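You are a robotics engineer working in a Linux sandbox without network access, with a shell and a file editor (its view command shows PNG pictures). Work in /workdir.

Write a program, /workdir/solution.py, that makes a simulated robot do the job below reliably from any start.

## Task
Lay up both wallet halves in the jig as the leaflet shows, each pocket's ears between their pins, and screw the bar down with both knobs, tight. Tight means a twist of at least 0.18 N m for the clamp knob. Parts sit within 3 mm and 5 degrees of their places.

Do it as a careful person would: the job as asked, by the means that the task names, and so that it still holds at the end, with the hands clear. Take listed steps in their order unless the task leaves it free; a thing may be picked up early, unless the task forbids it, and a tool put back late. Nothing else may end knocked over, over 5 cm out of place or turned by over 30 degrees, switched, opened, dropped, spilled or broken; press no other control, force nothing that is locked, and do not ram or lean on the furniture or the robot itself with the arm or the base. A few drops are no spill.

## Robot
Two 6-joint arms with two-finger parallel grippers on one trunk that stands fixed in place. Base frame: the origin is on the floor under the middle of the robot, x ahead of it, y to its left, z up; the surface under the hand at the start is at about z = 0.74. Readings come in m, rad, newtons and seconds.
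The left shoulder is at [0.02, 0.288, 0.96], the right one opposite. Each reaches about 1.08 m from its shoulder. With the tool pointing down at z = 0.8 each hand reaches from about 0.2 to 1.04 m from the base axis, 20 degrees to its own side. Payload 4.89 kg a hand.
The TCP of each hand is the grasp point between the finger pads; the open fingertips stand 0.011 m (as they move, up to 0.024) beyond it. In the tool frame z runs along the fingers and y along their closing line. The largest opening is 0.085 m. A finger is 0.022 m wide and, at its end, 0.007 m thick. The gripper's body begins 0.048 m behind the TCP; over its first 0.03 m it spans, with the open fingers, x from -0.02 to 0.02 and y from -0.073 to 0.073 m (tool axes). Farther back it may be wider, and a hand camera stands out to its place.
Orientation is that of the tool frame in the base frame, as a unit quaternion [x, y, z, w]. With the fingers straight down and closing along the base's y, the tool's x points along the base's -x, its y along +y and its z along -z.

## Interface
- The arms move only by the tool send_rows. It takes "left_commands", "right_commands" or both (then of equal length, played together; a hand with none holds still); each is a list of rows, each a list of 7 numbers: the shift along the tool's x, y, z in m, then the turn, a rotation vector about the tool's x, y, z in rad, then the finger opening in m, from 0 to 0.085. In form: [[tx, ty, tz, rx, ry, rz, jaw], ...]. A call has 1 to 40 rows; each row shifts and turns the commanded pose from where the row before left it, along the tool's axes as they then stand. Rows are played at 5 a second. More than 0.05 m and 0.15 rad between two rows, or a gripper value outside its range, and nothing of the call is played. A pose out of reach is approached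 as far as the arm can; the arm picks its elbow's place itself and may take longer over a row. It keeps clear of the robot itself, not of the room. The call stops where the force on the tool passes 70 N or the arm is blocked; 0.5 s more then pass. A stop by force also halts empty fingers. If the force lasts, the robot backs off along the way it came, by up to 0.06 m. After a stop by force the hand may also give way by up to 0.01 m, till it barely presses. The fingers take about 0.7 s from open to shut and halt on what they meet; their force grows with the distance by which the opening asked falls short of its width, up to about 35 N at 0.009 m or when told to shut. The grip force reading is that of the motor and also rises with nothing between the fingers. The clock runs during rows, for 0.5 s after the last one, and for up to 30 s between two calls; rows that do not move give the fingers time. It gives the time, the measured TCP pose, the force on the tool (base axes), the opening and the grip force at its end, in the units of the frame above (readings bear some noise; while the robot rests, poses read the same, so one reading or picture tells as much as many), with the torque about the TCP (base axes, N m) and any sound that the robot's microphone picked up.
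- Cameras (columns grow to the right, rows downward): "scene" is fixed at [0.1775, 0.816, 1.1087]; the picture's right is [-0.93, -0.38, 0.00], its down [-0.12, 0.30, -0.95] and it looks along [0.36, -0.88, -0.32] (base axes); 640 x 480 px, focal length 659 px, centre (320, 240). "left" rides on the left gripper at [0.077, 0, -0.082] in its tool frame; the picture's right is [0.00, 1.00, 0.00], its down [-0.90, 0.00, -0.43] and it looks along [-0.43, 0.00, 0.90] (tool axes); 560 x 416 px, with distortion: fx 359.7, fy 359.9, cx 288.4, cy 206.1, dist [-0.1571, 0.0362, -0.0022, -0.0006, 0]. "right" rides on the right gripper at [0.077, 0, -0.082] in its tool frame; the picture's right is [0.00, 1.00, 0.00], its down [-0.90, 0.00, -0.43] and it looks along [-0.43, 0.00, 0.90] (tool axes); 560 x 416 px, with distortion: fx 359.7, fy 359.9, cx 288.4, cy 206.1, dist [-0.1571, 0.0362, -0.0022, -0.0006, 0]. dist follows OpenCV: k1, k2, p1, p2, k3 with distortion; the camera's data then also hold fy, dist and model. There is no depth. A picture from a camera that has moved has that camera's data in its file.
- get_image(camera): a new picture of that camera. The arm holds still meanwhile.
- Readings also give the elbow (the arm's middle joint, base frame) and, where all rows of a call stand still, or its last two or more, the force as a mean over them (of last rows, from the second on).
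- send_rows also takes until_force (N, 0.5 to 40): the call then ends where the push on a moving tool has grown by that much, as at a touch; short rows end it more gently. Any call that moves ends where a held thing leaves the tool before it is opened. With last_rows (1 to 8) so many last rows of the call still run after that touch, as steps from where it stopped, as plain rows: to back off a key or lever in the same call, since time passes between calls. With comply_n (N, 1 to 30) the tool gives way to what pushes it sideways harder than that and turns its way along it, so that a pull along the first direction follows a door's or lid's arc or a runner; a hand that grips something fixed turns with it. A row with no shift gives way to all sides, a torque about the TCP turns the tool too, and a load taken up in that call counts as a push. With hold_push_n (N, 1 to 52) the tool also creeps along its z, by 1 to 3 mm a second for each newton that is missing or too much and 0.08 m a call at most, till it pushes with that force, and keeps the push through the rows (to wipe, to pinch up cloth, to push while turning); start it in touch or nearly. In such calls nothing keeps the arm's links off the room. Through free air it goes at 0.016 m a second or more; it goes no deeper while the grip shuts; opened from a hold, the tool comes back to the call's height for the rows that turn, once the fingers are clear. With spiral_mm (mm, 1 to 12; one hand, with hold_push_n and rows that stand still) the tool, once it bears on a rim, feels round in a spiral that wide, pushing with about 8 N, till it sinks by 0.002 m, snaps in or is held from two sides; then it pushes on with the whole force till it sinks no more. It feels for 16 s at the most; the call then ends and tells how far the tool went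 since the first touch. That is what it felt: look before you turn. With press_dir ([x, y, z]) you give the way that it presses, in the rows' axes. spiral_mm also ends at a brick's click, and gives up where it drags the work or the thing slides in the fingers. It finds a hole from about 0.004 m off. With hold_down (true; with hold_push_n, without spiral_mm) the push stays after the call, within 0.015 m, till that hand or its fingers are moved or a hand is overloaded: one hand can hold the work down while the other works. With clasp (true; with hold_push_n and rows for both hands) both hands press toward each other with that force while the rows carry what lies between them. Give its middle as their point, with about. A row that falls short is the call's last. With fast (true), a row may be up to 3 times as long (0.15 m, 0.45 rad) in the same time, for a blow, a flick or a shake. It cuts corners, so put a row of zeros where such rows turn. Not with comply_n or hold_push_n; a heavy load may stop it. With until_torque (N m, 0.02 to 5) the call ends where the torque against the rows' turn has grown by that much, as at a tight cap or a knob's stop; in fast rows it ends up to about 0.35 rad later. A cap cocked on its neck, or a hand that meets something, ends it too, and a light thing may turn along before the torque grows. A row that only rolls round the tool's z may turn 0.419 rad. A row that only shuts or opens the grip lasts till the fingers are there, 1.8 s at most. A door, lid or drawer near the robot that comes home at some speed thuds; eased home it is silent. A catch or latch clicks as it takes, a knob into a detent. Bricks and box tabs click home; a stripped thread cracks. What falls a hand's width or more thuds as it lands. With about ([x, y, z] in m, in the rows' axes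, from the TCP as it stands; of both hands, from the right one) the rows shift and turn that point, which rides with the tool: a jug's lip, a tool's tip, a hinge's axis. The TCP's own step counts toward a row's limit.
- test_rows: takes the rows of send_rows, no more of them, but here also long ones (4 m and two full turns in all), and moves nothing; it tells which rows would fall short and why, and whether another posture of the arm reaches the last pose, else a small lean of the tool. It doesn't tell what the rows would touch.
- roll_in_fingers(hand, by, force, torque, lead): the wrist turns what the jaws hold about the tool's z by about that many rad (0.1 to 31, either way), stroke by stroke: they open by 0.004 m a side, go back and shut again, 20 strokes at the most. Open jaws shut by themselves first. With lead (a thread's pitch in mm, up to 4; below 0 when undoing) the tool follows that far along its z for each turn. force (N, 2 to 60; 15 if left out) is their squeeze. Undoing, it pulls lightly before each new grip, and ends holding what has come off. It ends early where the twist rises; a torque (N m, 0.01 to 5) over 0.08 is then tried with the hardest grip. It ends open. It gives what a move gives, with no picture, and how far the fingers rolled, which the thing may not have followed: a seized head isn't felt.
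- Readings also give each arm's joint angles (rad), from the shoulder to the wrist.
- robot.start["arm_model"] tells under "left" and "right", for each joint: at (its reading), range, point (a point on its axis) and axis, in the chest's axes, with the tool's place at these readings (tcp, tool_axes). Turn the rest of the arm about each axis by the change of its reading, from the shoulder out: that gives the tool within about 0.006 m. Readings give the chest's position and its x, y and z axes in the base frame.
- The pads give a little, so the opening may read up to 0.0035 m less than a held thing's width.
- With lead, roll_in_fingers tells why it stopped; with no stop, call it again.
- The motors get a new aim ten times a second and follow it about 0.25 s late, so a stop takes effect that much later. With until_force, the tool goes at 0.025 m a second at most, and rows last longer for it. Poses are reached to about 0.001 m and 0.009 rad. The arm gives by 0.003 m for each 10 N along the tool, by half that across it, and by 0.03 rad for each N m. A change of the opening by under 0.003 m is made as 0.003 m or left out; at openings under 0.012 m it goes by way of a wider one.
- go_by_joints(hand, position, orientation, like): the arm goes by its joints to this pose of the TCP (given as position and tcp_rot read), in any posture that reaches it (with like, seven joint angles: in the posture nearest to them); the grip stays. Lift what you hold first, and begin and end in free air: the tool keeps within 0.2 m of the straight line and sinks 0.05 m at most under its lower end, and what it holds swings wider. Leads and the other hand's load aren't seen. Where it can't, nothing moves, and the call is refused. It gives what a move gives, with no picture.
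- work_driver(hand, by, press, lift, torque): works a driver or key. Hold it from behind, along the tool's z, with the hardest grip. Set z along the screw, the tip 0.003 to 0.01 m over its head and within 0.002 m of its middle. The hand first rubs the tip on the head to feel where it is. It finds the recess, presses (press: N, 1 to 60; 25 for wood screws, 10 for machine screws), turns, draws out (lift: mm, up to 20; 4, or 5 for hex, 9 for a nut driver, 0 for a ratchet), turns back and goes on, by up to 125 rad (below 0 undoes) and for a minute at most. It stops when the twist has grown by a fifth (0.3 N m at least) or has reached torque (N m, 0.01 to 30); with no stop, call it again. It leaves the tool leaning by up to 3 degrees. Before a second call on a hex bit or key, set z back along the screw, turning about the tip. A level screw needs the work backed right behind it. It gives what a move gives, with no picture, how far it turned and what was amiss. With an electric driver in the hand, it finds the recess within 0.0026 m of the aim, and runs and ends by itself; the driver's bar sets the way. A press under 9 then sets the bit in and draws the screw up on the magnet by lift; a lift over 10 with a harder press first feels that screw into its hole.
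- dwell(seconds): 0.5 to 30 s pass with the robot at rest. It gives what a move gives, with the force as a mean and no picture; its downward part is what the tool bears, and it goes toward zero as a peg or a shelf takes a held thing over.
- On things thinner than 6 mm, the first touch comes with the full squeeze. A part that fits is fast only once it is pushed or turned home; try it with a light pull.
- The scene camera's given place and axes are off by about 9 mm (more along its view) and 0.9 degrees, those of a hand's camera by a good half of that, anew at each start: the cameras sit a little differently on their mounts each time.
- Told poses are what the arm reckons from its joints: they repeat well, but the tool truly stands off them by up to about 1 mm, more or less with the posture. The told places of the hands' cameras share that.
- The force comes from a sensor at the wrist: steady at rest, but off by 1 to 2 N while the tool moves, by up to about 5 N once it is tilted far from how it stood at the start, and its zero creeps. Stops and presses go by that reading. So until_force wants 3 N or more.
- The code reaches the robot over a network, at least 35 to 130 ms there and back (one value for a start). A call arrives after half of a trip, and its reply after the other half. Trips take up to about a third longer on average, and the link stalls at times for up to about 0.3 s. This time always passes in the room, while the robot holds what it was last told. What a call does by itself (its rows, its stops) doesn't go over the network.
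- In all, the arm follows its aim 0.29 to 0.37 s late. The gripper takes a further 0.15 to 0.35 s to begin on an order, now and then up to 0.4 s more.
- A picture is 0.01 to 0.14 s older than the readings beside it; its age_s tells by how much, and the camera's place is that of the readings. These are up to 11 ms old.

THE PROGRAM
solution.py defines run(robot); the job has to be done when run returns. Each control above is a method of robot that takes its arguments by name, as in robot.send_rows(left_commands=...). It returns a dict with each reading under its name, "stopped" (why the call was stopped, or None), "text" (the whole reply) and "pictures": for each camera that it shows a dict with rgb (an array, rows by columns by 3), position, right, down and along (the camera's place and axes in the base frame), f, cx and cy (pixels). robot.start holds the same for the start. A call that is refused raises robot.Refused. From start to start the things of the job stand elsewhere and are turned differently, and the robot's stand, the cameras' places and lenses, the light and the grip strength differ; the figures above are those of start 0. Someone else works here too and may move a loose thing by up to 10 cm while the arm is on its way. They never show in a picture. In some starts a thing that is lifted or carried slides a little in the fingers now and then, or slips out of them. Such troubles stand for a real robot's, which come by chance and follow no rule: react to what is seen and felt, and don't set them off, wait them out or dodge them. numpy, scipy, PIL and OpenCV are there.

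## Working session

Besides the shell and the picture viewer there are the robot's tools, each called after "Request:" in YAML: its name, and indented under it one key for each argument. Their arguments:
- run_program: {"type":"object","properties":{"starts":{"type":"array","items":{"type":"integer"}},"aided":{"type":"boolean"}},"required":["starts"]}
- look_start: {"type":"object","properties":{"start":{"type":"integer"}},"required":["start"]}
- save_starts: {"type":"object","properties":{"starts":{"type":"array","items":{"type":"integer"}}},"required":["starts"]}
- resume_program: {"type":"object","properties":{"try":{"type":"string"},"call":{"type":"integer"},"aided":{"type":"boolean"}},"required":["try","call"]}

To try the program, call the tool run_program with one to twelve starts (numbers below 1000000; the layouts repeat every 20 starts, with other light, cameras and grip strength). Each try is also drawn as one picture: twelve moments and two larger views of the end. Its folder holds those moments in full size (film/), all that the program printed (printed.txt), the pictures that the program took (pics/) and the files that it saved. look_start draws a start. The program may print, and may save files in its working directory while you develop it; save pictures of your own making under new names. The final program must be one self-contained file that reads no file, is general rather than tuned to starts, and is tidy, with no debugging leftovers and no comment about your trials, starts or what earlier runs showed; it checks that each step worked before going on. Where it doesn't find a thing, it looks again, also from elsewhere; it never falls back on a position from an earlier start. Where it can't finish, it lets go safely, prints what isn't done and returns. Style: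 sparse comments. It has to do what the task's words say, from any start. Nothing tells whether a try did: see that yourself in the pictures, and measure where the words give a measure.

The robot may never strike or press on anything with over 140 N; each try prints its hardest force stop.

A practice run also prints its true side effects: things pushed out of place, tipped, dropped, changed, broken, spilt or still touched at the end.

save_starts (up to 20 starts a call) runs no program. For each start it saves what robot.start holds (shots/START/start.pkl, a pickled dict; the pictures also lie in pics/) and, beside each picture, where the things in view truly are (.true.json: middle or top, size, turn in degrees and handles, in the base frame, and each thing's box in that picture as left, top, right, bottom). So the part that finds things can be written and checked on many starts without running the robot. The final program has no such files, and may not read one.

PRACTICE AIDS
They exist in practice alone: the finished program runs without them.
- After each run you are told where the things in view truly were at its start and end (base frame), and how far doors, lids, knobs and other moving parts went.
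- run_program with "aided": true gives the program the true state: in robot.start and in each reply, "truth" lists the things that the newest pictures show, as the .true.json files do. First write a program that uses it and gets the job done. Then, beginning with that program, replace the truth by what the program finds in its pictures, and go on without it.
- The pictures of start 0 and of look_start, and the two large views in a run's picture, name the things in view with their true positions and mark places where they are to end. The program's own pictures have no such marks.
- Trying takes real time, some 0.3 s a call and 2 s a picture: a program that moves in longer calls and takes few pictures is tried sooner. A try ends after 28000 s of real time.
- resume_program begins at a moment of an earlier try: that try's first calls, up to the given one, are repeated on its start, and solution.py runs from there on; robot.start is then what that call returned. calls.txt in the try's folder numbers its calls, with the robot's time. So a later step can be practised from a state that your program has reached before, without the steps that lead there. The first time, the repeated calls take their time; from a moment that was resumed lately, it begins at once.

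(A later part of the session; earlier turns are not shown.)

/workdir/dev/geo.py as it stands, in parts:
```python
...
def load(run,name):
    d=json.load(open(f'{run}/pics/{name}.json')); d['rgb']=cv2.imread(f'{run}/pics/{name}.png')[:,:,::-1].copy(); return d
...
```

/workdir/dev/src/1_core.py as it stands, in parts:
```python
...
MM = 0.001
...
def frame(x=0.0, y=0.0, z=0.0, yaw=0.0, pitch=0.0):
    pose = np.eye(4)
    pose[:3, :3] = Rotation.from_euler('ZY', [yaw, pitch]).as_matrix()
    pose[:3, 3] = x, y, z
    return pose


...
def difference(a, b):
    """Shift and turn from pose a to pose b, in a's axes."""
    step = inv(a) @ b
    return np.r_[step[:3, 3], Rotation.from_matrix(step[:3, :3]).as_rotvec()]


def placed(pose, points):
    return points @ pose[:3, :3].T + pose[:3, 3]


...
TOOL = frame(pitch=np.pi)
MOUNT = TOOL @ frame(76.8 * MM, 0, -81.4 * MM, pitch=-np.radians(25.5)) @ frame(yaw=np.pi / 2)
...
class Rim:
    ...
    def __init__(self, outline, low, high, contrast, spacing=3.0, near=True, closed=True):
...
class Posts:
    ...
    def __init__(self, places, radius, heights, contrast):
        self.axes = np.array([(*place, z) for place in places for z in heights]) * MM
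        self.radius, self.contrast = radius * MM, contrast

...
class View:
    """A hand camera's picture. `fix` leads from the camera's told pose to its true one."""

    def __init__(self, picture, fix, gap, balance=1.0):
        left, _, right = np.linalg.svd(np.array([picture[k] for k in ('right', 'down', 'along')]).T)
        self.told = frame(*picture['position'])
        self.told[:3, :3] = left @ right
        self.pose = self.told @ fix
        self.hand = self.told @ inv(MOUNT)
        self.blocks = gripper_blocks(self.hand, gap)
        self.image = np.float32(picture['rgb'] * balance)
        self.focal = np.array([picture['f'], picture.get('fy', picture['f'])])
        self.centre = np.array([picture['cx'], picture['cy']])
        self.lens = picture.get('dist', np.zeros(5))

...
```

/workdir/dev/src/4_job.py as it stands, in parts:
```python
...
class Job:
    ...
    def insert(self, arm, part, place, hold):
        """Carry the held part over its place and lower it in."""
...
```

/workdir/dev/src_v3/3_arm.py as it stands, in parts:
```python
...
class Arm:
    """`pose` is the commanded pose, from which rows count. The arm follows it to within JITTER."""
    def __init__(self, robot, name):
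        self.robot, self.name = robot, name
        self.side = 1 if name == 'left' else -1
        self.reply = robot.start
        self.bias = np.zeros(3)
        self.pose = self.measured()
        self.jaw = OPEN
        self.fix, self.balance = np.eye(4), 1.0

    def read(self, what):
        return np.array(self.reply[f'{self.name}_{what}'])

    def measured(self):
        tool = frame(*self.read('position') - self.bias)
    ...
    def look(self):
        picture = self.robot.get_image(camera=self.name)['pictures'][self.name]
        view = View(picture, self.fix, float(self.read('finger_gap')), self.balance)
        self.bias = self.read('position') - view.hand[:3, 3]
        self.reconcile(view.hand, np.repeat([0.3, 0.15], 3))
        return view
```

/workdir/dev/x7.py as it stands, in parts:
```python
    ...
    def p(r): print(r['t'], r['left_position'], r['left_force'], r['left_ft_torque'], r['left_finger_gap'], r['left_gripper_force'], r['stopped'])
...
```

```bash
cd /workdir; cat dev/src/9_debug.py; cat dev/build.sh; ls runs | tail -20; ls runs/026_start85 | head; head -30 runs/026_start85/log.txt
```

```text
# ---- development logging (not part of the final program) ----
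import time as _time, sys as _sys
_L = {'truth': None, 'pic': 0, 'calls': 0, 't': 0}
def _show(T): return 'None' if T is None else f'({T[0,3]*1e3:.1f} {T[1,3]*1e3:.1f} {T[2,3]*1e3:.1f}|y{np.degrees(heading(T)):.2f} p{np.degrees(-np.arcsin(T[2,0])):.2f} r{np.degrees(np.arcsin(T[2,1])):.2f})'
_F = open('log.txt', 'w')
def _log(*a): print(f'[{_L["calls"]} {_L["t"]:.0f}s]', *a, file=_F, flush=True)
_NAMES = {'jig': 'wallet jig', 'lining': 'black lining', 'tan pocket': 'tan skived pocket', 'natural pocket': 'natural skived pocket', 'red pocket': 'red tooled pocket', 'clamp bar': 'clamp bar', 'knob': 'clamp knob'}
def _true(shape, pose):
    if not _L['truth'] or pose is None: return ''
    mid = placed(pose, np.array([0, 0, {'jig': 30, 'clamp bar': 8, 'knob': 8}.get(shape.name, .8) * MM]))
    c = [t for t in _L['truth'] if t['name'] == _NAMES[shape.name]]
    if not c: return ''
    t = min(c, key=lambda t: norm(t['centre'] - mid))
    return f'  TRUE err {((mid - t["centre"]) * 1e3).round(1)} yaw {t["yaw"]} tilt {t["tilt"]}'
class _Robot:
    def __init__(s, r): s.r = r; s.start = r.start; s.Refused = r.Refused
    def __getattr__(s, n):
        def call(**k):
            o = getattr(s.r, n)(**k); _L['calls'] += 1; _L['truth'] = o.get('truth', _L['truth']); _L['t'] = o.get('t', _L['t'])
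            ex = [l for l in o['text'].split('\n') if not l.startswith(('t:', 'left', 'right', 'chest'))]
            if n != 'get_image' and (o['stopped'] or ex):
                h = k.get('hand', 'left' if 'left_commands' in k else 'right'); _log('  ROBOT', n, ex, o[h + '_position'], o[h + '_force'], o[h + '_finger_gap'])
            return o
        return call
_tinit = Trouble.__init__
def _trouble(self, *a):
    if 'does not stay' not in a[0] and 'not get tight' not in a[0]: _log('TROUBLE', *a); print(_L['calls'], a[0][:70])
    _tinit(self, *a)
Trouble.__init__ = _trouble
_fit = fit
def fit(*a, **k):
    f = _fit(*a, **k); _L.setdefault('fits', []).append(f); _L['fits'] = _L['fits'][-40:]; return f
def _q(pose):
    m = [f for f in _L['fits'] if f.pose is pose]
    return f'q{m[-1].quality:.2f}/{m[-1].matched}' if m else 'best q%.2f' % max(f.quality for f in _L['fits'][-12:])
_best = best_fit
def best_fit(views, part, guess, *a, **k):
    p = _best(views, part, guess, *a, **k)
    f = _sys._getframe(1); n = f.f_code.co_name
    if n in ('see_hold', 'resting_pose'): n = f.f_back.f_code.co_name
    _log('  fit', n, _show(p), _q(p), 'inhand', _show(None if p is None else inv(views[-1].hand) @ p), _true(part.shape, p)); return p
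def _wrap(name, after):
    old = getattr(Job, name)
    def new(self, *a, **k):
        r = old(self, *a, **k); after(self, r, *a); return r
    setattr(Job, name, new)
_wrap('calibrate', lambda s, r, arm: _log('calibrated', r, arm.name, (difference(np.eye(4), arm.fix) * 1e3).round(1), _show(s.jig), f'q{_L["fits"][-1].quality:.2f}', np.round(arm.balance, 2), _true(JIG, s.jig)))
_wrap('find_jig', lambda s, r, arm: _log('JIG', r, _show(s.jig), _q(None), _true(JIG, s.jig)))
_wrap('find', lambda s, r, arm, part, *a: _log('FIND', arm.name, part.shape.name, _show(r), _q(r), _true(part.shape, r)))
_wrap('track_jig', lambda s, r, *a: _log('  jig', _show(r), f'q{_L["fits"][-1].quality:.2f}/{_L["fits"][-1].matched}'))
_wrap('insert', lambda s, r, arm, *a: _log('  inserted', arm.read('position'), arm.read('force'), arm.read('finger_gap')))
_wrap('inspect', lambda s, r, arm, part, place: _log('INSPECT', arm.name, part.shape.name, None if r is None else ((difference(place, r) * 1e3).round(1), lies_at(part, r, place))))
_run = run
def run(robot):
    np.set_printoptions(suppress=True, linewidth=200)
    _run(_Robot(robot))
    _log('END')
#!/bin/bash
# build.sh [final]
cd /workdir/dev
if [ "$1" = final ]; then cat src/[1-4]_*.py > ../solution.py; else cat src/[1-4]_*.py src/9_debug.py $1 > ../solution.py; fi
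python -m pyflakes ../solution.py 2>/dev/null | grep -v redefinition; python -c "import ast;ast.parse(open('/workdir/solution.py').read())"; wc -l ../solution.py
025_start72
025_start73
025_start74
025_start75
025_start76
025_start77
025_start78
025_start79
025_start80
025_start81
026_start82
026_start83
026_start84
026_start85
026_start86
026_start87
026_start88
026_start89
027_start85
028_start85
calls.txt
film
film.png
log.txt
pics
printed.txt
solution.py
[3 5s] JIG True (534.4 20.1 740.0|y-0.30 p0.00 r0.00) best q0.98   TRUE err [9.4 0.1 0. ] yaw -90.0 tilt 0
[13 33s] calibrated True left [ -3.2  -0.5 -18.9   0.4   5.9  -1.8] (525.5 19.1 740.0|y0.04 p0.00 r-0.00) q0.93 [1.   0.99 1.01]   TRUE err [ 0.5 -0.9 -0. ] yaw -90.0 tilt 0
[17 43s] JIG True (526.0 20.8 740.0|y0.00 p-0.00 r0.00) best q0.85   TRUE err [1.  0.8 0. ] yaw -90.0 tilt 0
[27 70s] calibrated True right [  0.8  -4.   -7.4 -11.9  -4.5   3.3] (523.7 20.5 740.0|y-0.22 p0.00 r0.00) q0.94 [1.02 0.98 1.  ]   TRUE err [-1.3  0.5  0. ] yaw -90.0 tilt 0
[33 83s]   fit find (516.1 434.4 758.0|y-3.57 p-0.00 r-0.00) q0.96/126 inhand (22.5 0.8 -91.9|y-0.34 p-0.19 r-0.16)   TRUE err [ 0.1 -0.6 -0.2] yaw -94.0 tilt 0
[33 83s] FIND left lining (516.0 434.4 758.0|y-3.57 p-0.00 r-0.00) q0.96/126   TRUE err [ 0.  -0.6 -0.2] yaw -94.0 tilt 0
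[36 88s]   fit take (516.1 434.4 758.0|y-3.56 p-0.00 r-0.00) q0.94/64 inhand (22.5 0.8 -12.5|y0.16 p-0.15 r-0.15)   TRUE err [ 0.1 -0.6 -0.2] yaw -94.0 tilt 0
[40 99s]   fit align (525.6 76.1 840.2|y0.10 p0.10 r-0.49) q0.92/44 inhand (22.7 0.6 -12.7|y0.34 p-0.16 r-0.53)   TRUE err [ 0.6 -0.9 -0. ] yaw -90.0 tilt 1
[40 99s]   jig (525.4 19.5 740.0|y0.10 p-0.05 r-0.02) q0.83/216
[42 101s]   fit align (527.5 75.5 784.6|y0.09 p-0.37 r-0.20) q0.78/38 inhand (22.7 0.7 -12.5|y0.37 p-0.32 r-0.58)   TRUE err [ 0.5 -0.5 -0.6] yaw -90.0 tilt 1
[42 101s]   jig (525.1 19.1 739.9|y0.09 p-0.01 r0.05) q0.88/142
[45 105s]   fit insert (527.0 75.1 774.8|y0.03 p-0.41 r0.08) q0.88/42 inhand (22.7 0.6 -12.2|y0.29 p-0.65 r-0.70)   TRUE err [ 1.  -0.9  0.6] yaw -90.0 tilt 0
[45 105s]   inserted [0.501  0.0756 0.7931] [ 0.1 -0.5  0.1] 0.06
[49 110s]   fit inspect (527.0 74.8 767.4|y-0.21 p-0.97 r0.33) q0.91/95 inhand (21.6 -0.6 -66.2|y-0.27 p-1.08 r0.28)   TRUE err [-0.  -1.2  0.2] yaw -90.0 tilt 0
[49 110s]   jig (525.4 19.2 739.9|y0.05 p-0.08 r0.02) q0.85/208
[49 110s] INSPECT left lining (array([ -0.4,  -0.4,   0.5,   5.3, -15.5,  -4.4]), np.True_)
[55 122s]   fit find (517.0 -399.7 758.0|y0.33 p0.00 r0.00) q0.86/117 inhand (21.4 0.1 -91.5|y-0.06 p0.02 r0.11)   TRUE err [-1.   0.3 -0.2] yaw -90.0 tilt 0
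[55 122s] FIND right lining (517.0 -399.7 758.0|y0.33 p0.00 r-0.00) q0.86/117   TRUE err [-1.   0.3 -0.2] yaw -90.0 tilt 0
[58 128s]   fit take (516.5 -399.6 758.0|y0.28 p-0.00 r-0.00) q0.85/66 inhand (21.3 -0.5 -12.5|y-0.10 p0.01 r0.11)   TRUE err [-1.5  0.4 -0.2] yaw -90.0 tilt 0
[62 138s]   fit align (528.1 -36.4 839.8|y-0.10 p-0.13 r0.58) q0.96/56 inhand (21.7 0.3 -12.7|y-0.47 p-0.11 r0.70)   TRUE err [-0.9  0.6 -0.4] yaw -90.0 tilt 1
[62 138s]   jig (523.9 20.5 739.7|y-0.25 p-0.05 r-0.03) q0.75/160
[64 140s]   fit align (525.7 -35.6 784.5|y-0.10 p-0.34 r0.30) q0.86/50 inhand (21.7 0.2 -12.3|y-0.47 p-0.37 r0.84)   TRUE err [-1.3  0.4  0.3] yaw -90.0 tilt 1
[64 140s]   jig (523.7 20.7 739.9|y-0.16 p-0.10 r-0.02) q0.78/118
[67 145s]   fit insert (525.6 -34.9 774.8|y-0.07 p0.11 r0.22) q0.88/51 inhand (21.7 0.3 -12.5|y-0.42 p-0.32 r1.06)   TRUE err [-1.4  1.1 -0.4] yaw -90.0 tilt 1
[67 145s]   inserted [ 0.5051 -0.0354  0.7873] [0.9 0.  0.4] 0.06
[71 150s]   fit inspect (525.1 -35.2 767.2|y0.01 p0.01 r0.10) q0.91/116 inhand (21.9 0.4 -67.1|y0.18 p0.10 r-0.12)   TRUE err [-1.9  0.8  0. ] yaw -90.0 tilt 0
[71 150s]   jig (523.7 20.4 740.0|y-0.24 p-0.03 r-0.02) q0.79/189
[71 150s] INSPECT right lining (array([-0.3,  0.4,  0.2,  2.1,  0.6,  4.4]), np.True_)
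[77 163s]   fit find (382.5 442.5 758.0|y-3.56 p0.00 r0.00) q1.00/115 inhand (-34.4 1.5 -88.1|y0.21 p0.06 r0.19)   TRUE err [ 0.5 -1.5 -0.2] yaw -94.0 tilt 0
[77 163s] FIND left tan pocket (382.5 442.5 758.0|y-3.56 p0.00 r-0.00) q1.00/115   TRUE err [ 0.5 -1.5 -0.2] yaw -94.0 tilt 0
```

```bash
cd /workdir; cat > /tmp/m.py <<'E'
import sys,pickle,glob
sys.path.insert(0,'dev')
exec(open('dev/src/1_core.py').read())
np.set_printoptions(suppress=True,precision=2,linewidth=200)
for s in sorted(int(p.split('/')[1]) for p in glob.glob('shots/*/start.pkl')):
    st=pickle.load(open(f'shots/{s}/start.pkl','rb'))
    out=[]
    for n in ('left','right'):
        v=View(st['pictures'][n],np.eye(4),0.085)
        tool=frame(*st[n+'_position']); tool[:3,:3]=Rotation.from_quat(st[n+'_tcp_rot']).as_matrix()
        hand=tool@inv(TOOL)
        out.append((difference(hand,v.hand)*1e3).round(1))
        out.append(np.round(v.focal,1))
    print(s,*out)
E
python /tmp/m.py; ls runs/027_start85 runs/028_start85; cat dev/x7.py
```

```text
0 [-1.4  0.4 -0.2 -0.1 -0.3  0.5] [359.7 359.9] [ 0.9  0.6  0.5  0.3 -0.6 -0.4] [359.7 359.9]
1 [ 0.1  1.4 -0.5 -0.5 -0.7  0.8] [359.7 359.9] [ 0.4 -0.9  0.4  0.3 -0.3  1. ] [359.7 359.9]
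2 [ 0.4  0.9 -0.3 -1.5 -0.2 -0.6] [359.7 359.9] [-0.  -1.   0.3 -0.9  0.   0.6] [359.7 359.9]
3 [-0.7  1.  -0.5  1.   1.3 -0.3] [359.7 359.9] [ 0.8 -0.1  0.3  1.   1.   0.7] [359.7 359.9]
4 [-0.9 -0.5 -0.4 -0.9 -0.6  1. ] [359.7 359.9] [-0.2  0.8  0.1  0.4 -1.6  0.7] [359.7 359.9]
5 [ 0.7  1.2 -0.5  0.7  1.7  1.5] [359.7 359.9] [-0.4 -0.7  0.1  1.1  1.4  0.6] [359.7 359.9]
6 [ 1.1  0.7 -0.3  1.8  0.4 -1.7] [359.7 359.9] [-0.6 -0.9  0.6  0.4 -0.6 -1.6] [359.7 359.9]
7 [-0.7 -1.3 -0.1 -0.3  1.7 -2.9] [359.7 359.9] [-0.5  0.9  0.4  0.   0.5 -1.8] [359.7 359.9]
8 [-0.2 -1.3 -0.2  0.   1.1 -0.3] [359.7 359.9] [-0.7  0.6  0.5 -0.4  0.4  0.4] [359.7 359.9]
9 [ 1.6 -0.7 -0.3 -0.2 -0.3 -0. ] [359.7 359.9] [-1.5 -0.3  0.5 -1.3 -0.4  0.7] [359.7 359.9]
10 [ 0.8  0.6 -0.4 -0.1  0.6  0.2] [359.7 359.9] [-0.6 -0.8  0.5  0.7  0.9  0.5] [359.7 359.9]
11 [-1.2  0.6 -0.2  1.5  0.1  0.3] [359.7 359.9] [0.9 0.2 0.3 0.5 0.  0. ] [359.7 359.9]
12 [-0.4  0.8 -0.5 -3.  -0.2  0.4] [359.7 359.9] [ 0.7 -1.2  0.3 -2.8  0.   0.3] [359.7 359.9]
13 [ 0.7  0.8  0.   0.6 -0.1 -0.9] [359.7 359.9] [ 0.1 -0.9  0.2 -0.2 -0.8 -0.6] [359.7 359.9]
14 [ 0.5 -1.1 -0.2  0.4  0.2  0.7] [359.7 359.9] [-1.   0.4  0.5  0.4  1.1  0.4] [359.7 359.9]
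15 [ 0.5  1.  -0.4 -0.   0.9 -1.1] [359.7 359.9] [ 0.3 -1.3 -0.1 -0.8 -1.  -1.3] [359.7 359.9]
16 [-1.   0.8 -0.2  0.1  0.  -1.6] [359.7 359.9] [ 0.9 -0.3  0.2 -0.1  0.2 -1.3] [359.7 359.9]
17 [-1.3 -0.2 -0.1 -0.4 -1.6 -1.2] [359.7 359.9] [ 0.7  0.6  0.3 -0.1 -0.8  0.2] [359.7 359.9]
18 [ 1.5  0.2 -0.1  2.1 -0.3  1.2] [359.7 359.9] [-0.8 -0.2  0.4  2.9 -0.9  1.6] [359.7 359.9]
19 [-1.   1.1 -0.3 -0.2 -0.6  1.1] [359.7 359.9] [ 1.1  0.1  0.2 -0.3  0.1  1.1] [359.7 359.9]
25 [-0.2  1.2 -0.3  0.4  1.9 -1.4] [359.7 359.9] [ 0.6 -0.8  0.2 -1.1  0.7 -0.5] [359.7 359.9]
45 [ 0.8 -1.  -0.  -0.4 -0.8 -0.8] [359.7 359.9] [-1.1 -0.   0.5  1.3 -1.2 -0.7] [359.7 359.9]
65 [ 0.8 -0.7 -0.4  0.3 -0.1 -0.7] [359.7 359.9] [-1.2 -0.3 -0.  -0.1 -1.1 -1.7] [359.7 359.9]
85 [ 3.  -0.8 -6.1  0.2  0.7 -0.5] [359.7 359.9] [-1.3  0.4  0.4  0.8  0.5  0.3] [359.7 359.9]
86 [ 0.1  1.3 -0.5 -1.   0.5 -0.4] [359.7 359.9] [ 0.8 -1.1  0.2 -0.4  0.1 -2. ] [359.7 359.9]
87 [ 0.7 -0.7 -0.  -0.1 -1.  -2.4] [359.7 359.9] [-0.7 -0.2  0.4 -0.3 -0.7 -0.7] [359.7 359.9]
88 [-0.1 -1.2 -0.4 -1.4  0.4 -0.4] [359.7 359.9] [-0.6  0.8  0.3 -1.8  0.7  0.4] [359.7 359.9]
89 [ 1.  -0.8 -0.2 -0.3 -0.8  0.7] [359.7 359.9] [-1.  -0.6  0.1 -0.5 -1.   0.3] [359.7 359.9]
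90 [ 1.  -0.9 -0.1  0.6 -0.4 -1.1] [359.7 359.9] [-1.3 -0.2  0.3 -0.2  1.1  1.1] [359.7 359.9]
91 [-1.2  1.  -0.2 -1.8 -0.2  0.1] [359.7 359.9] [ 0.9 -0.   0.4 -0.9  0.1  1.6] [359.7 359.9]
92 [-0.5 -1.  -0.2 -0.5  0.3 -2.4] [359.7 359.9] [-0.5  0.6  0.1 -0.4  1.2 -1.3] [359.7 359.9]
93 [-0.5 -1.3 -0.1 -1.9 -1.3 -0.5] [359.7 359.9] [-0.7  1.   0.3 -1.2 -1.3 -0.2] [359.7 359.9]
94 [-0.9 -1.2 -0.3  0.   1.8 -1.6] [359.7 359.9] [-0.4  1.2  0.1  0.3  1.1 -0.6] [359.7 359.9]
95 [-0.8  1.5 -0.9 -0.8 -0.7 -0.4] [359.7 359.9] [ 0.4 -1.4  0.3 -2.5 -0.7 -1.7] [359.7 359.9]
96 [-1.6  0.4 -0.2  1.2 -0.1 -1.4] [359.7 359.9] [ 0.6  0.8  0.2  0.9  1.6 -0.6] [359.7 359.9]
97 [ 0.7  1.3 -0.1 -1.8  0.7  0.3] [359.7 359.9] [ 0.  -1.3  0.4 -1.6 -0.3 -1.2] [359.7 359.9]
98 [-1.2  1.1 -0.3 -0.3 -0.3  1. ] [359.7 359.9] [1.2 0.1 0.2 0.3 0.1 0.5] [359.7 359.9]
99 [ 0.9 -0.6 -0.2  1.2 -0.2 -2.2] [359.7 359.9] [-1.2 -0.2  0.4  0.9 -0.2 -1.6] [359.7 359.9]
105 [ 0.5  1.2 -0.4 -0.5 -0.6 -1.1] [359.7 359.9] [ 0.2 -1.1  0.5 -0.5 -0.3 -1.2] [359.7 359.9]
runs/027_start85:
calls.txt
film
film.png
log.txt
pics
printed.txt
solution.py

runs/028_start85:
calls.txt
film
film.png
log.txt
pics
printed.txt
solution.py

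def run(robot):
    def p(r): print(r['t'], r['left_position'], r['left_force'], r['left_ft_torque'], r['left_finger_gap'], r['left_gripper_force'], r['stopped'])
    for j in (.080,.077,.074,.071,.066):
        p(robot.send_rows(left_commands=[[0,0,0,0,0,0,j]]))
        r = robot.get_image(camera='left'); print([(t['centre'], t['yaw'], t['tilt']) for t in r['truth'] if 'natural' in t['name']])
```

Request:
save_starts:
  starts: [100,101,102,103,104,106,107,108,109,110,111,112,113,114,115,116,117,118,119,120]

```text
shots/100: start.pkl, pics/000_scene.true.json, pics/000_right.true.json, pics/000_left.true.json
shots/101: start.pkl, pics/000_scene.true.json, pics/000_right.true.json, pics/000_left.true.json
shots/102: start.pkl, pics/000_scene.true.json, pics/000_right.true.json, pics/000_left.true.json
shots/103: start.pkl, pics/000_scene.true.json, pics/000_right.true.json, pics/000_left.true.json
shots/104: start.pkl, pics/000_scene.true.json, pics/000_right.true.json, pics/000_left.true.json
shots/106: start.pkl, pics/000_scene.true.json, pics/000_right.true.json, pics/000_left.true.json
shots/107: start.pkl, pics/000_scene.true.json, pics/000_right.true.json, pics/000_left.true.json
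shots/108: start.pkl, pics/000_scene.true.json, pics/000_right.true.json, pics/000_left.true.json
shots/109: start.pkl, pics/000_scene.true.json, pics/000_right.true.json, pics/000_left.true.json
shots/110: start.pkl, pics/000_scene.true.json, pics/000_right.true.json, pics/000_left.true.json
shots/111: start.pkl, pics/000_scene.true.json, pics/000_right.true.json, pics/000_left.true.json
shots/112: start.pkl, pics/000_scene.true.json, pics/000_right.true.json, pics/000_left.true.json
shots/113: start.pkl, pics/000_scene.true.json, pics/000_right.true.json, pics/000_left.true.json
shots/114: start.pkl, pics/000_scene.true.json, pics/000_right.true.json, pics/000_left.true.json
shots/115: start.pkl, pics/000_scene.true.json, pics/000_right.true.json, pics/000_left.true.json
shots/116: start.pkl, pics/000_scene.true.json, pics/000_right.true.json, pics/000_left.true.json
shots/117: start.pkl, pics/000_scene.true.json, pics/000_right.true.json, pics/000_left.true.json
shots/118: start.pkl, pics/000_scene.true.json, pics/000_right.true.json, pics/000_left.true.json
shots/119: start.pkl, pics/000_scene.true.json, pics/000_right.true.json, pics/000_left.true.json
shots/120: start.pkl, pics/000_scene.true.json, pics/000_right.true.json, pics/000_left.true.json
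```

Request:
save_starts:
  starts: [121,122,123,124,125,126,127,128,129,130,131,132,133,134,135,136,137,138,139,140]

```text
shots/121: start.pkl, pics/000_scene.true.json, pics/000_right.true.json, pics/000_left.true.json
shots/122: start.pkl, pics/000_scene.true.json, pics/000_right.true.json, pics/000_left.true.json
shots/123: start.pkl, pics/000_scene.true.json, pics/000_right.true.json, pics/000_left.true.json
shots/124: start.pkl, pics/000_scene.true.json, pics/000_right.true.json, pics/000_left.true.json
shots/125: start.pkl, pics/000_scene.true.json, pics/000_right.true.json, pics/000_left.true.json
shots/126: start.pkl, pics/000_scene.true.json, pics/000_right.true.json, pics/000_left.true.json
shots/127: start.pkl, pics/000_scene.true.json, pics/000_right.true.json, pics/000_left.true.json
shots/128: start.pkl, pics/000_scene.true.json, pics/000_right.true.json, pics/000_left.true.json
shots/129: start.pkl, pics/000_scene.true.json, pics/000_right.true.json, pics/000_left.true.json
shots/130: start.pkl, pics/000_scene.true.json, pics/000_right.true.json, pics/000_left.true.json
shots/131: start.pkl, pics/000_scene.true.json, pics/000_right.true.json, pics/000_left.true.json
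shots/132: start.pkl, pics/000_scene.true.json, pics/000_right.true.json, pics/000_left.true.json
shots/133: start.pkl, pics/000_scene.true.json, pics/000_right.true.json, pics/000_left.true.json
shots/134: start.pkl, pics/000_scene.true.json, pics/000_right.true.json, pics/000_left.true.json
shots/135: start.pkl, pics/000_scene.true.json, pics/000_right.true.json, pics/000_left.true.json
shots/136: start.pkl, pics/000_scene.true.json, pics/000_right.true.json, pics/000_left.true.json
shots/137: start.pkl, pics/000_scene.true.json, pics/000_right.true.json, pics/000_left.true.json
shots/138: start.pkl, pics/000_scene.true.json, pics/000_right.true.json, pics/000_left.true.json
shots/139: start.pkl, pics/000_scene.true.json, pics/000_right.true.json, pics/000_left.true.json
shots/140: start.pkl, pics/000_scene.true.json, pics/000_right.true.json, pics/000_left.true.json
```

Request:
save_starts:
  starts: [141,142,143,144,145,146,147,148,149,150,151,152,153,154,155,156,157,158,159,160]

```text
shots/141: start.pkl, pics/000_scene.true.json, pics/000_right.true.json, pics/000_left.true.json
shots/142: start.pkl, pics/000_scene.true.json, pics/000_right.true.json, pics/000_left.true.json
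shots/143: start.pkl, pics/000_scene.true.json, pics/000_right.true.json, pics/000_left.true.json
shots/144: start.pkl, pics/000_scene.true.json, pics/000_right.true.json, pics/000_left.true.json
shots/145: start.pkl, pics/000_scene.true.json, pics/000_right.true.json, pics/000_left.true.json
shots/146: start.pkl, pics/000_scene.true.json, pics/000_right.true.json, pics/000_left.true.json
shots/147: start.pkl, pics/000_scene.true.json, pics/000_right.true.json, pics/000_left.true.json
shots/148: start.pkl, pics/000_scene.true.json, pics/000_right.true.json, pics/000_left.true.json
shots/149: start.pkl, pics/000_scene.true.json, pics/000_right.true.json, pics/000_left.true.json
shots/150: start.pkl, pics/000_scene.true.json, pics/000_right.true.json, pics/000_left.true.json
shots/151: start.pkl, pics/000_scene.true.json, pics/000_right.true.json, pics/000_left.true.json
shots/152: start.pkl, pics/000_scene.true.json, pics/000_right.true.json, pics/000_left.true.json
shots/153: start.pkl, pics/000_scene.true.json, pics/000_right.true.json, pics/000_left.true.json
shots/154: start.pkl, pics/000_scene.true.json, pics/000_right.true.json, pics/000_left.true.json
shots/155: start.pkl, pics/000_scene.true.json, pics/000_right.true.json, pics/000_left.true.json
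shots/156: start.pkl, pics/000_scene.true.json, pics/000_right.true.json, pics/000_left.true.json
shots/157: start.pkl, pics/000_scene.true.json, pics/000_right.true.json, pics/000_left.true.json
shots/158: start.pkl, pics/000_scene.true.json, pics/000_right.true.json, pics/000_left.true.json
shots/159: start.pkl, pics/000_scene.true.json, pics/000_right.true.json, pics/000_left.true.json
shots/160: start.pkl, pics/000_scene.true.json, pics/000_right.true.json, pics/000_left.true.json
```

Request:
save_starts:
  starts: [161,162,163,164,165,166,167,168,169,170,171,172,173,174,175,176,177,178,179,180]

```text
shots/161: start.pkl, pics/000_scene.true.json, pics/000_right.true.json, pics/000_left.true.json
shots/162: start.pkl, pics/000_scene.true.json, pics/000_right.true.json, pics/000_left.true.json
shots/163: start.pkl, pics/000_scene.true.json, pics/000_right.true.json, pics/000_left.true.json
shots/164: start.pkl, pics/000_scene.true.json, pics/000_right.true.json, pics/000_left.true.json
shots/165: start.pkl, pics/000_scene.true.json, pics/000_right.true.json, pics/000_left.true.json
shots/166: start.pkl, pics/000_scene.true.json, pics/000_right.true.json, pics/000_left.true.json
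shots/167: start.pkl, pics/000_scene.true.json, pics/000_right.true.json, pics/000_left.true.json
shots/168: start.pkl, pics/000_scene.true.json, pics/000_right.true.json, pics/000_left.true.json
shots/169: start.pkl, pics/000_scene.true.json, pics/000_right.true.json, pics/000_left.true.json
shots/170: start.pkl, pics/000_scene.true.json, pics/000_right.true.json, pics/000_left.true.json
shots/171: start.pkl, pics/000_scene.true.json, pics/000_right.true.json, pics/000_left.true.json
shots/172: start.pkl, pics/000_scene.true.json, pics/000_right.true.json, pics/000_left.true.json
shots/173: start.pkl, pics/000_scene.true.json, pics/000_right.true.json, pics/000_left.true.json
shots/174: start.pkl, pics/000_scene.true.json, pics/000_right.true.json, pics/000_left.true.json
shots/175: start.pkl, pics/000_scene.true.json, pics/000_right.true.json, pics/000_left.true.json
shots/176: start.pkl, pics/000_scene.true.json, pics/000_right.true.json, pics/000_left.true.json
shots/177: start.pkl, pics/000_scene.true.json, pics/000_right.true.json, pics/000_left.true.json
shots/178: start.pkl, pics/000_scene.true.json, pics/000_right.true.json, pics/000_left.true.json
shots/179: start.pkl, pics/000_scene.true.json, pics/000_right.true.json, pics/000_left.true.json
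shots/180: start.pkl, pics/000_scene.true.json, pics/000_right.true.json, pics/000_left.true.json
```

```bash
cd /workdir; cat > /tmp/m2.py <<'E'
import sys,pickle,glob
exec(open('dev/src/1_core.py').read())
np.set_printoptions(suppress=True,precision=2,linewidth=200)
D=[];S=[]
for s in sorted(int(p.split('/')[1]) for p in glob.glob('shots/*/start.pkl')):
    st=pickle.load(open(f'shots/{s}/start.pkl','rb'))
    for n in ('left','right'):
        v=View(st['pictures'][n],np.eye(4),0.085)
        tool=frame(*st[n+'_position']); tool[:3,:3]=Rotation.from_quat(st[n+'_tcp_rot']).as_matrix()
        hand=tool@inv(TOOL)
        d=difference(hand,v.hand)*1e3
        D.append(d);S.append((s,n))
        if abs(d[2])>0.75 or norm(d[:2])>1.9 or abs(d[3:]).max()>3.5: print(s,n,d.round(1), 'in cam', (difference(hand@MOUNT,v.told)*1e3).round(1))
D=np.array(D); print(len(D)); print('left',np.median(D[0::2],0),'right',np.median(D[1::2],0))
print(np.percentile(norm(D[:,:2],axis=1),[0,5,50,95,100]))
E
python /tmp/m2.py; grep -h calibrated runs/02[0-6]*/log.txt | sed 's/.*calibrated//' | cut -c1-60 | sort -k5 -n | awk '{print}' | head -120
```

```text
85 left [ 3.  -0.8 -6.1  0.2  0.7 -0.5] in cam [-0.8  0.2  6.8  0.7 -0.1  0.5]
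95 left [-0.8  1.5 -0.9 -0.8 -0.7 -0.4] in cam [ 1.6 -1.2  0.5 -0.7 -0.9  0. ]
117 left [-1.4 -1.3 -0.  -1.3  0.4 -1. ] in cam [-1.1 -1.3 -0.6  0.4 -1.6  0.3]
126 right [-0.4 -0.3 -1.   0.5 -1.   0.4] in cam [-0.4 -0.9  0.8 -1.   0.6 -0.1]
152 right [-1.4  0.5  0.3  3.5  0.9 -2.3] in cam [ 0.4 -1.1 -0.9  0.9  2.2  3.6]
180 left [ 1.  -0.1 -1.   0.3 -0.3  1. ] in cam [-0.2  0.5  1.3 -0.3  0.7 -0.7]
238
left [ 0.19  0.15 -0.28 -0.01  0.12 -0.18] right [-0.24 -0.27  0.3  -0.15  0.11  0.02]
[0.42 0.7  1.15 1.6  3.15]
 True right [  2.7  -8.3  10.7   5.2 -10.7   6.3] (575.6 -29
 True left [-1.3  2.  -6.7  3.6 -0.6 -3.4] (711.1 -84.4 740.
 True right [-4.6  1.5 -5.7  2.8  0.9  0.2] (573.6 20.6 740.
 True right [-3.1  1.7 -5.5 -3.6 -3.2  3.3] (575.3 -80.6 740
 True left [ 2.9 -4.7 -0.1 -3.7  1.  -2.9] (724.2 18.6 740.0
 True right [-8.6 -2.8 -4.6  7.1  2.2 13.8] (525.1 19.2 740.
 True left [-2.8  0.3 -4.5  2.8 -0.9 11.4] (725.3 21.3 740.0
 True left [-3.3  0.9 -4.1 -4.3  8.2  1.6] (574.5 -78.7 740.
 True right [  0.8  -4.   -7.4 -11.9  -4.5   3.3] (523.7 20.
 True right [-1.3 -2.2 -3.8 -1.5 -8.8 -7.8] (724.4 19.8 740.
 True right [  7.1  -3.7   9.9 -14.4   0.8  13.8] (674.4 18.
 True right [  0.1  -3.5  -6.5 -10.2   3.6  -2.5] (573.7 -79
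 True right [ -2.5  -3.4   2.4  -1.6 -12.9   1.1] (525.8 21.
 True right [ 2.7 -3.1 -6.  -7.6 -1.2  8.1] (623.5 20.2 740.
 True right [-1.  -3.3 -2.9 -2.2  6.3 -9.2] (555.9 -114.5 74
 True left [-6.3  4.4 -2.8  2.4 10.9 -2.9] (523.2 19.6 740.0
 True left [ 3.3 -2.5 -6.8 10.5 -8.1  2.7] (575.7 -81.5 740.
 True left [ 1.9 -2.2 -4.2 -3.6 -3.  -3.9] (574.0 20.0 740.0
 True right [-1.   2.1 -2.2 -2.9  4.4 -3.4] (555.9 -112.5 74
 True left [ 0.7 -2.  -5.7 -8.9  0.8  4.5] (674.0 21.0 740.0
 True left [ -0.7  -1.6   0.9 -15.1  -4.3   7.1] (554.9 -114
 True right [ 3.  -1.6 -5.4 -5.7  4.2 -1.7] (725.3 19.1 740.
 True right [ -4.   -1.   -9.4   2.5  -3.4 -13.3] (574.5 18.
 True right [ 5.3 -1.  -0.4  3.1  1.2  4.1] (525.9 20.8 740.
 True left [ 0.3 -0.7  2.  -6.9 -0.3  0.9] (625.4 19.2 740.0
 True left [ 4.4 -0.7  2.9 -3.4 -3.  -8.2] (557.8 -114.4 740
 True right [ 2.3 -0.7 -4.1  8.1 -0.9  5.7] (575.5 -30.3 740
 True left [ -3.2  -0.5 -18.9   0.4   5.9  -1.8] (525.5 19.1
 True left [-2.3 -0.5 -0.3  2.6 -3.4  5.2] (723.5 21.0 740.0
 True right [-0.9 -3.5 -0.   1.9 -2.1 11.8] (725.8 20.3 740.
 True left [ 4.3  0.1 -1.9  9.  -1.   7.1] (727.0 20.6 740.0
 True right [ 0.3  0.4  6.4 -2.5 -0.7 -4.2] (576.9 20.3 740.
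 True left [ 1.8  0.7 -1.  -0.3  2.1 -2.8] (723.7 22.1 740.0
 True right [ 4.   0.8  0.4  0.7  3.2 -5.6] (624.2 19.7 740.
 True left [ -2.7   1.3   7.1 -10.4   7.6  -1.4] (524.5 20.9
 True right [ 2.6  1.6  2.3 10.6  4.2 -6.8] (555.5 -114.0 74
 True right [ 4.2  1.6 -1.1  3.   3.  -0.5] (625.0 -80.5 740
 True left [ -2.5   1.8  -0.2  -5.3 -12.3   8.7] (574.5 -28.
 True right [-4.  -1.7  1.8 -2.8  5.5 -3.9] (674.2 -80.5 740
 True left [ 0.3  2.2  4.7 -1.5 -5.7  6.4] (576.3 21.8 740.0
 True left [ 2.3  2.4  4.6 -8.8 -1.5 -0.1] (574.8 18.6 740.0
 True left [  2.7   3.1  -2.    3.4 -11.2  -0.3] (557.3 -113
 True left [-2.  -2.6  3.9 -7.6  1.7 -8.4] (523.9 20.4 740.0
 True left [-0.8 -2.4  4.3 -2.9  7.6 -0.3] (725.5 19.9 740.0
 True left [4.  0.5 4.4 4.5 1.7 9. ] (626.7 19.8 740.0|y0.04
 True right [-2.8  0.5  5.2 -7.9 -5.4  5. ] (709.3 -84.0 740
 True right [ 2.2  5.3 11.  -4.6  0.9 -4. ] (723.7 19.5 740.
 True left [ 2.4  5.5  1.   1.5 -5.2  0.7] (676.0 -80.6 740.
 True right [-4.   3.8  6.  -4.7  6.8 14.9] (726.6 19.3 740.
 True right [-1.7 -3.1  8.2 -2.7 -1.9 -1.9] (724.5 21.7 740.
 True left [-3.1  1.  10.3  1.1 -0.1 -9.2] (624.5 -78.3 740.
 True left [-1.1  0.  11.6  1.8  2.9 -2.1] (574.2 -28.9 740.
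```

```bash
cd /workdir/dev; cp -r src src_v4; python - <<'E'
import re
p='src/1_core.py'; s=open(p).read()
s=s.replace("def __init__(self, picture, fix, gap, balance=1.0):","def __init__(self, picture, fix, gap, balance=1.0, mount=MOUNT):")
s=s.replace("self.hand = self.told @ inv(MOUNT)","self.hand = self.told @ inv(mount)")
open(p,'w').write(s)
p='src/3_arm.py'; s=open(p).read()
s=s.replace("""        self.fix, self.balance = np.eye(4), 1.0

""","""        self.fix, self.balance = np.eye(4), 1.0
        # The camera may be told to sit farther along its view than usual.
        height = placed(inv(self.pose), np.array(robot.start['pictures'][name]['position']))[2] - MOUNT[2, 3]
        self.mount = MOUNT @ frame(z=(height - np.clip(height, -0.5 * MM, 0.5 * MM)) / MOUNT[2, 2])

""")
s=s.replace("float(self.read('finger_gap')), self.balance)","float(self.read('finger_gap')), self.balance, self.mount)")
open(p,'w').write(s)
E
./build.sh; cd ..; cat > /tmp/m3.py <<'E'
import pickle,types
exec(open('solution.py').read().split('# ---- development')[0])
np.set_printoptions(suppress=True,precision=2)
for s in (85,180,126,3):
    r=types.SimpleNamespace(start=pickle.load(open(f'shots/{s}/start.pkl','rb')))
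    for n in ('left','right'):
        a=Arm(r,n); v=View(r.start['pictures'][n],np.eye(4),.085,1,a.mount)
        print(s,n,(difference(MOUNT,a.mount)*1e3)[:3],(difference(a.pose,v.hand)*1e3)[:3])
E
python /tmp/m3.py
```

```text
1002 ../solution.py
85 left [-0.    0.    6.09] [ 0.42 -0.82 -0.55]
85 right [-0.  0.  0.] [-1.34  0.39  0.36]
180 left [0.   0.   0.55] [ 0.79 -0.1  -0.48]
180 right [-0.  0.  0.] [-0.92 -0.59  0.38]
126 left [0.   0.   0.11] [ 0.14 -0.38 -0.51]
126 right [0.   0.   0.66] [-0.71 -0.33 -0.43]
3 left [-0.  0.  0.] [-0.74  0.96 -0.54]
3 right [-0.  0.  0.] [ 0.82 -0.11  0.32]
```

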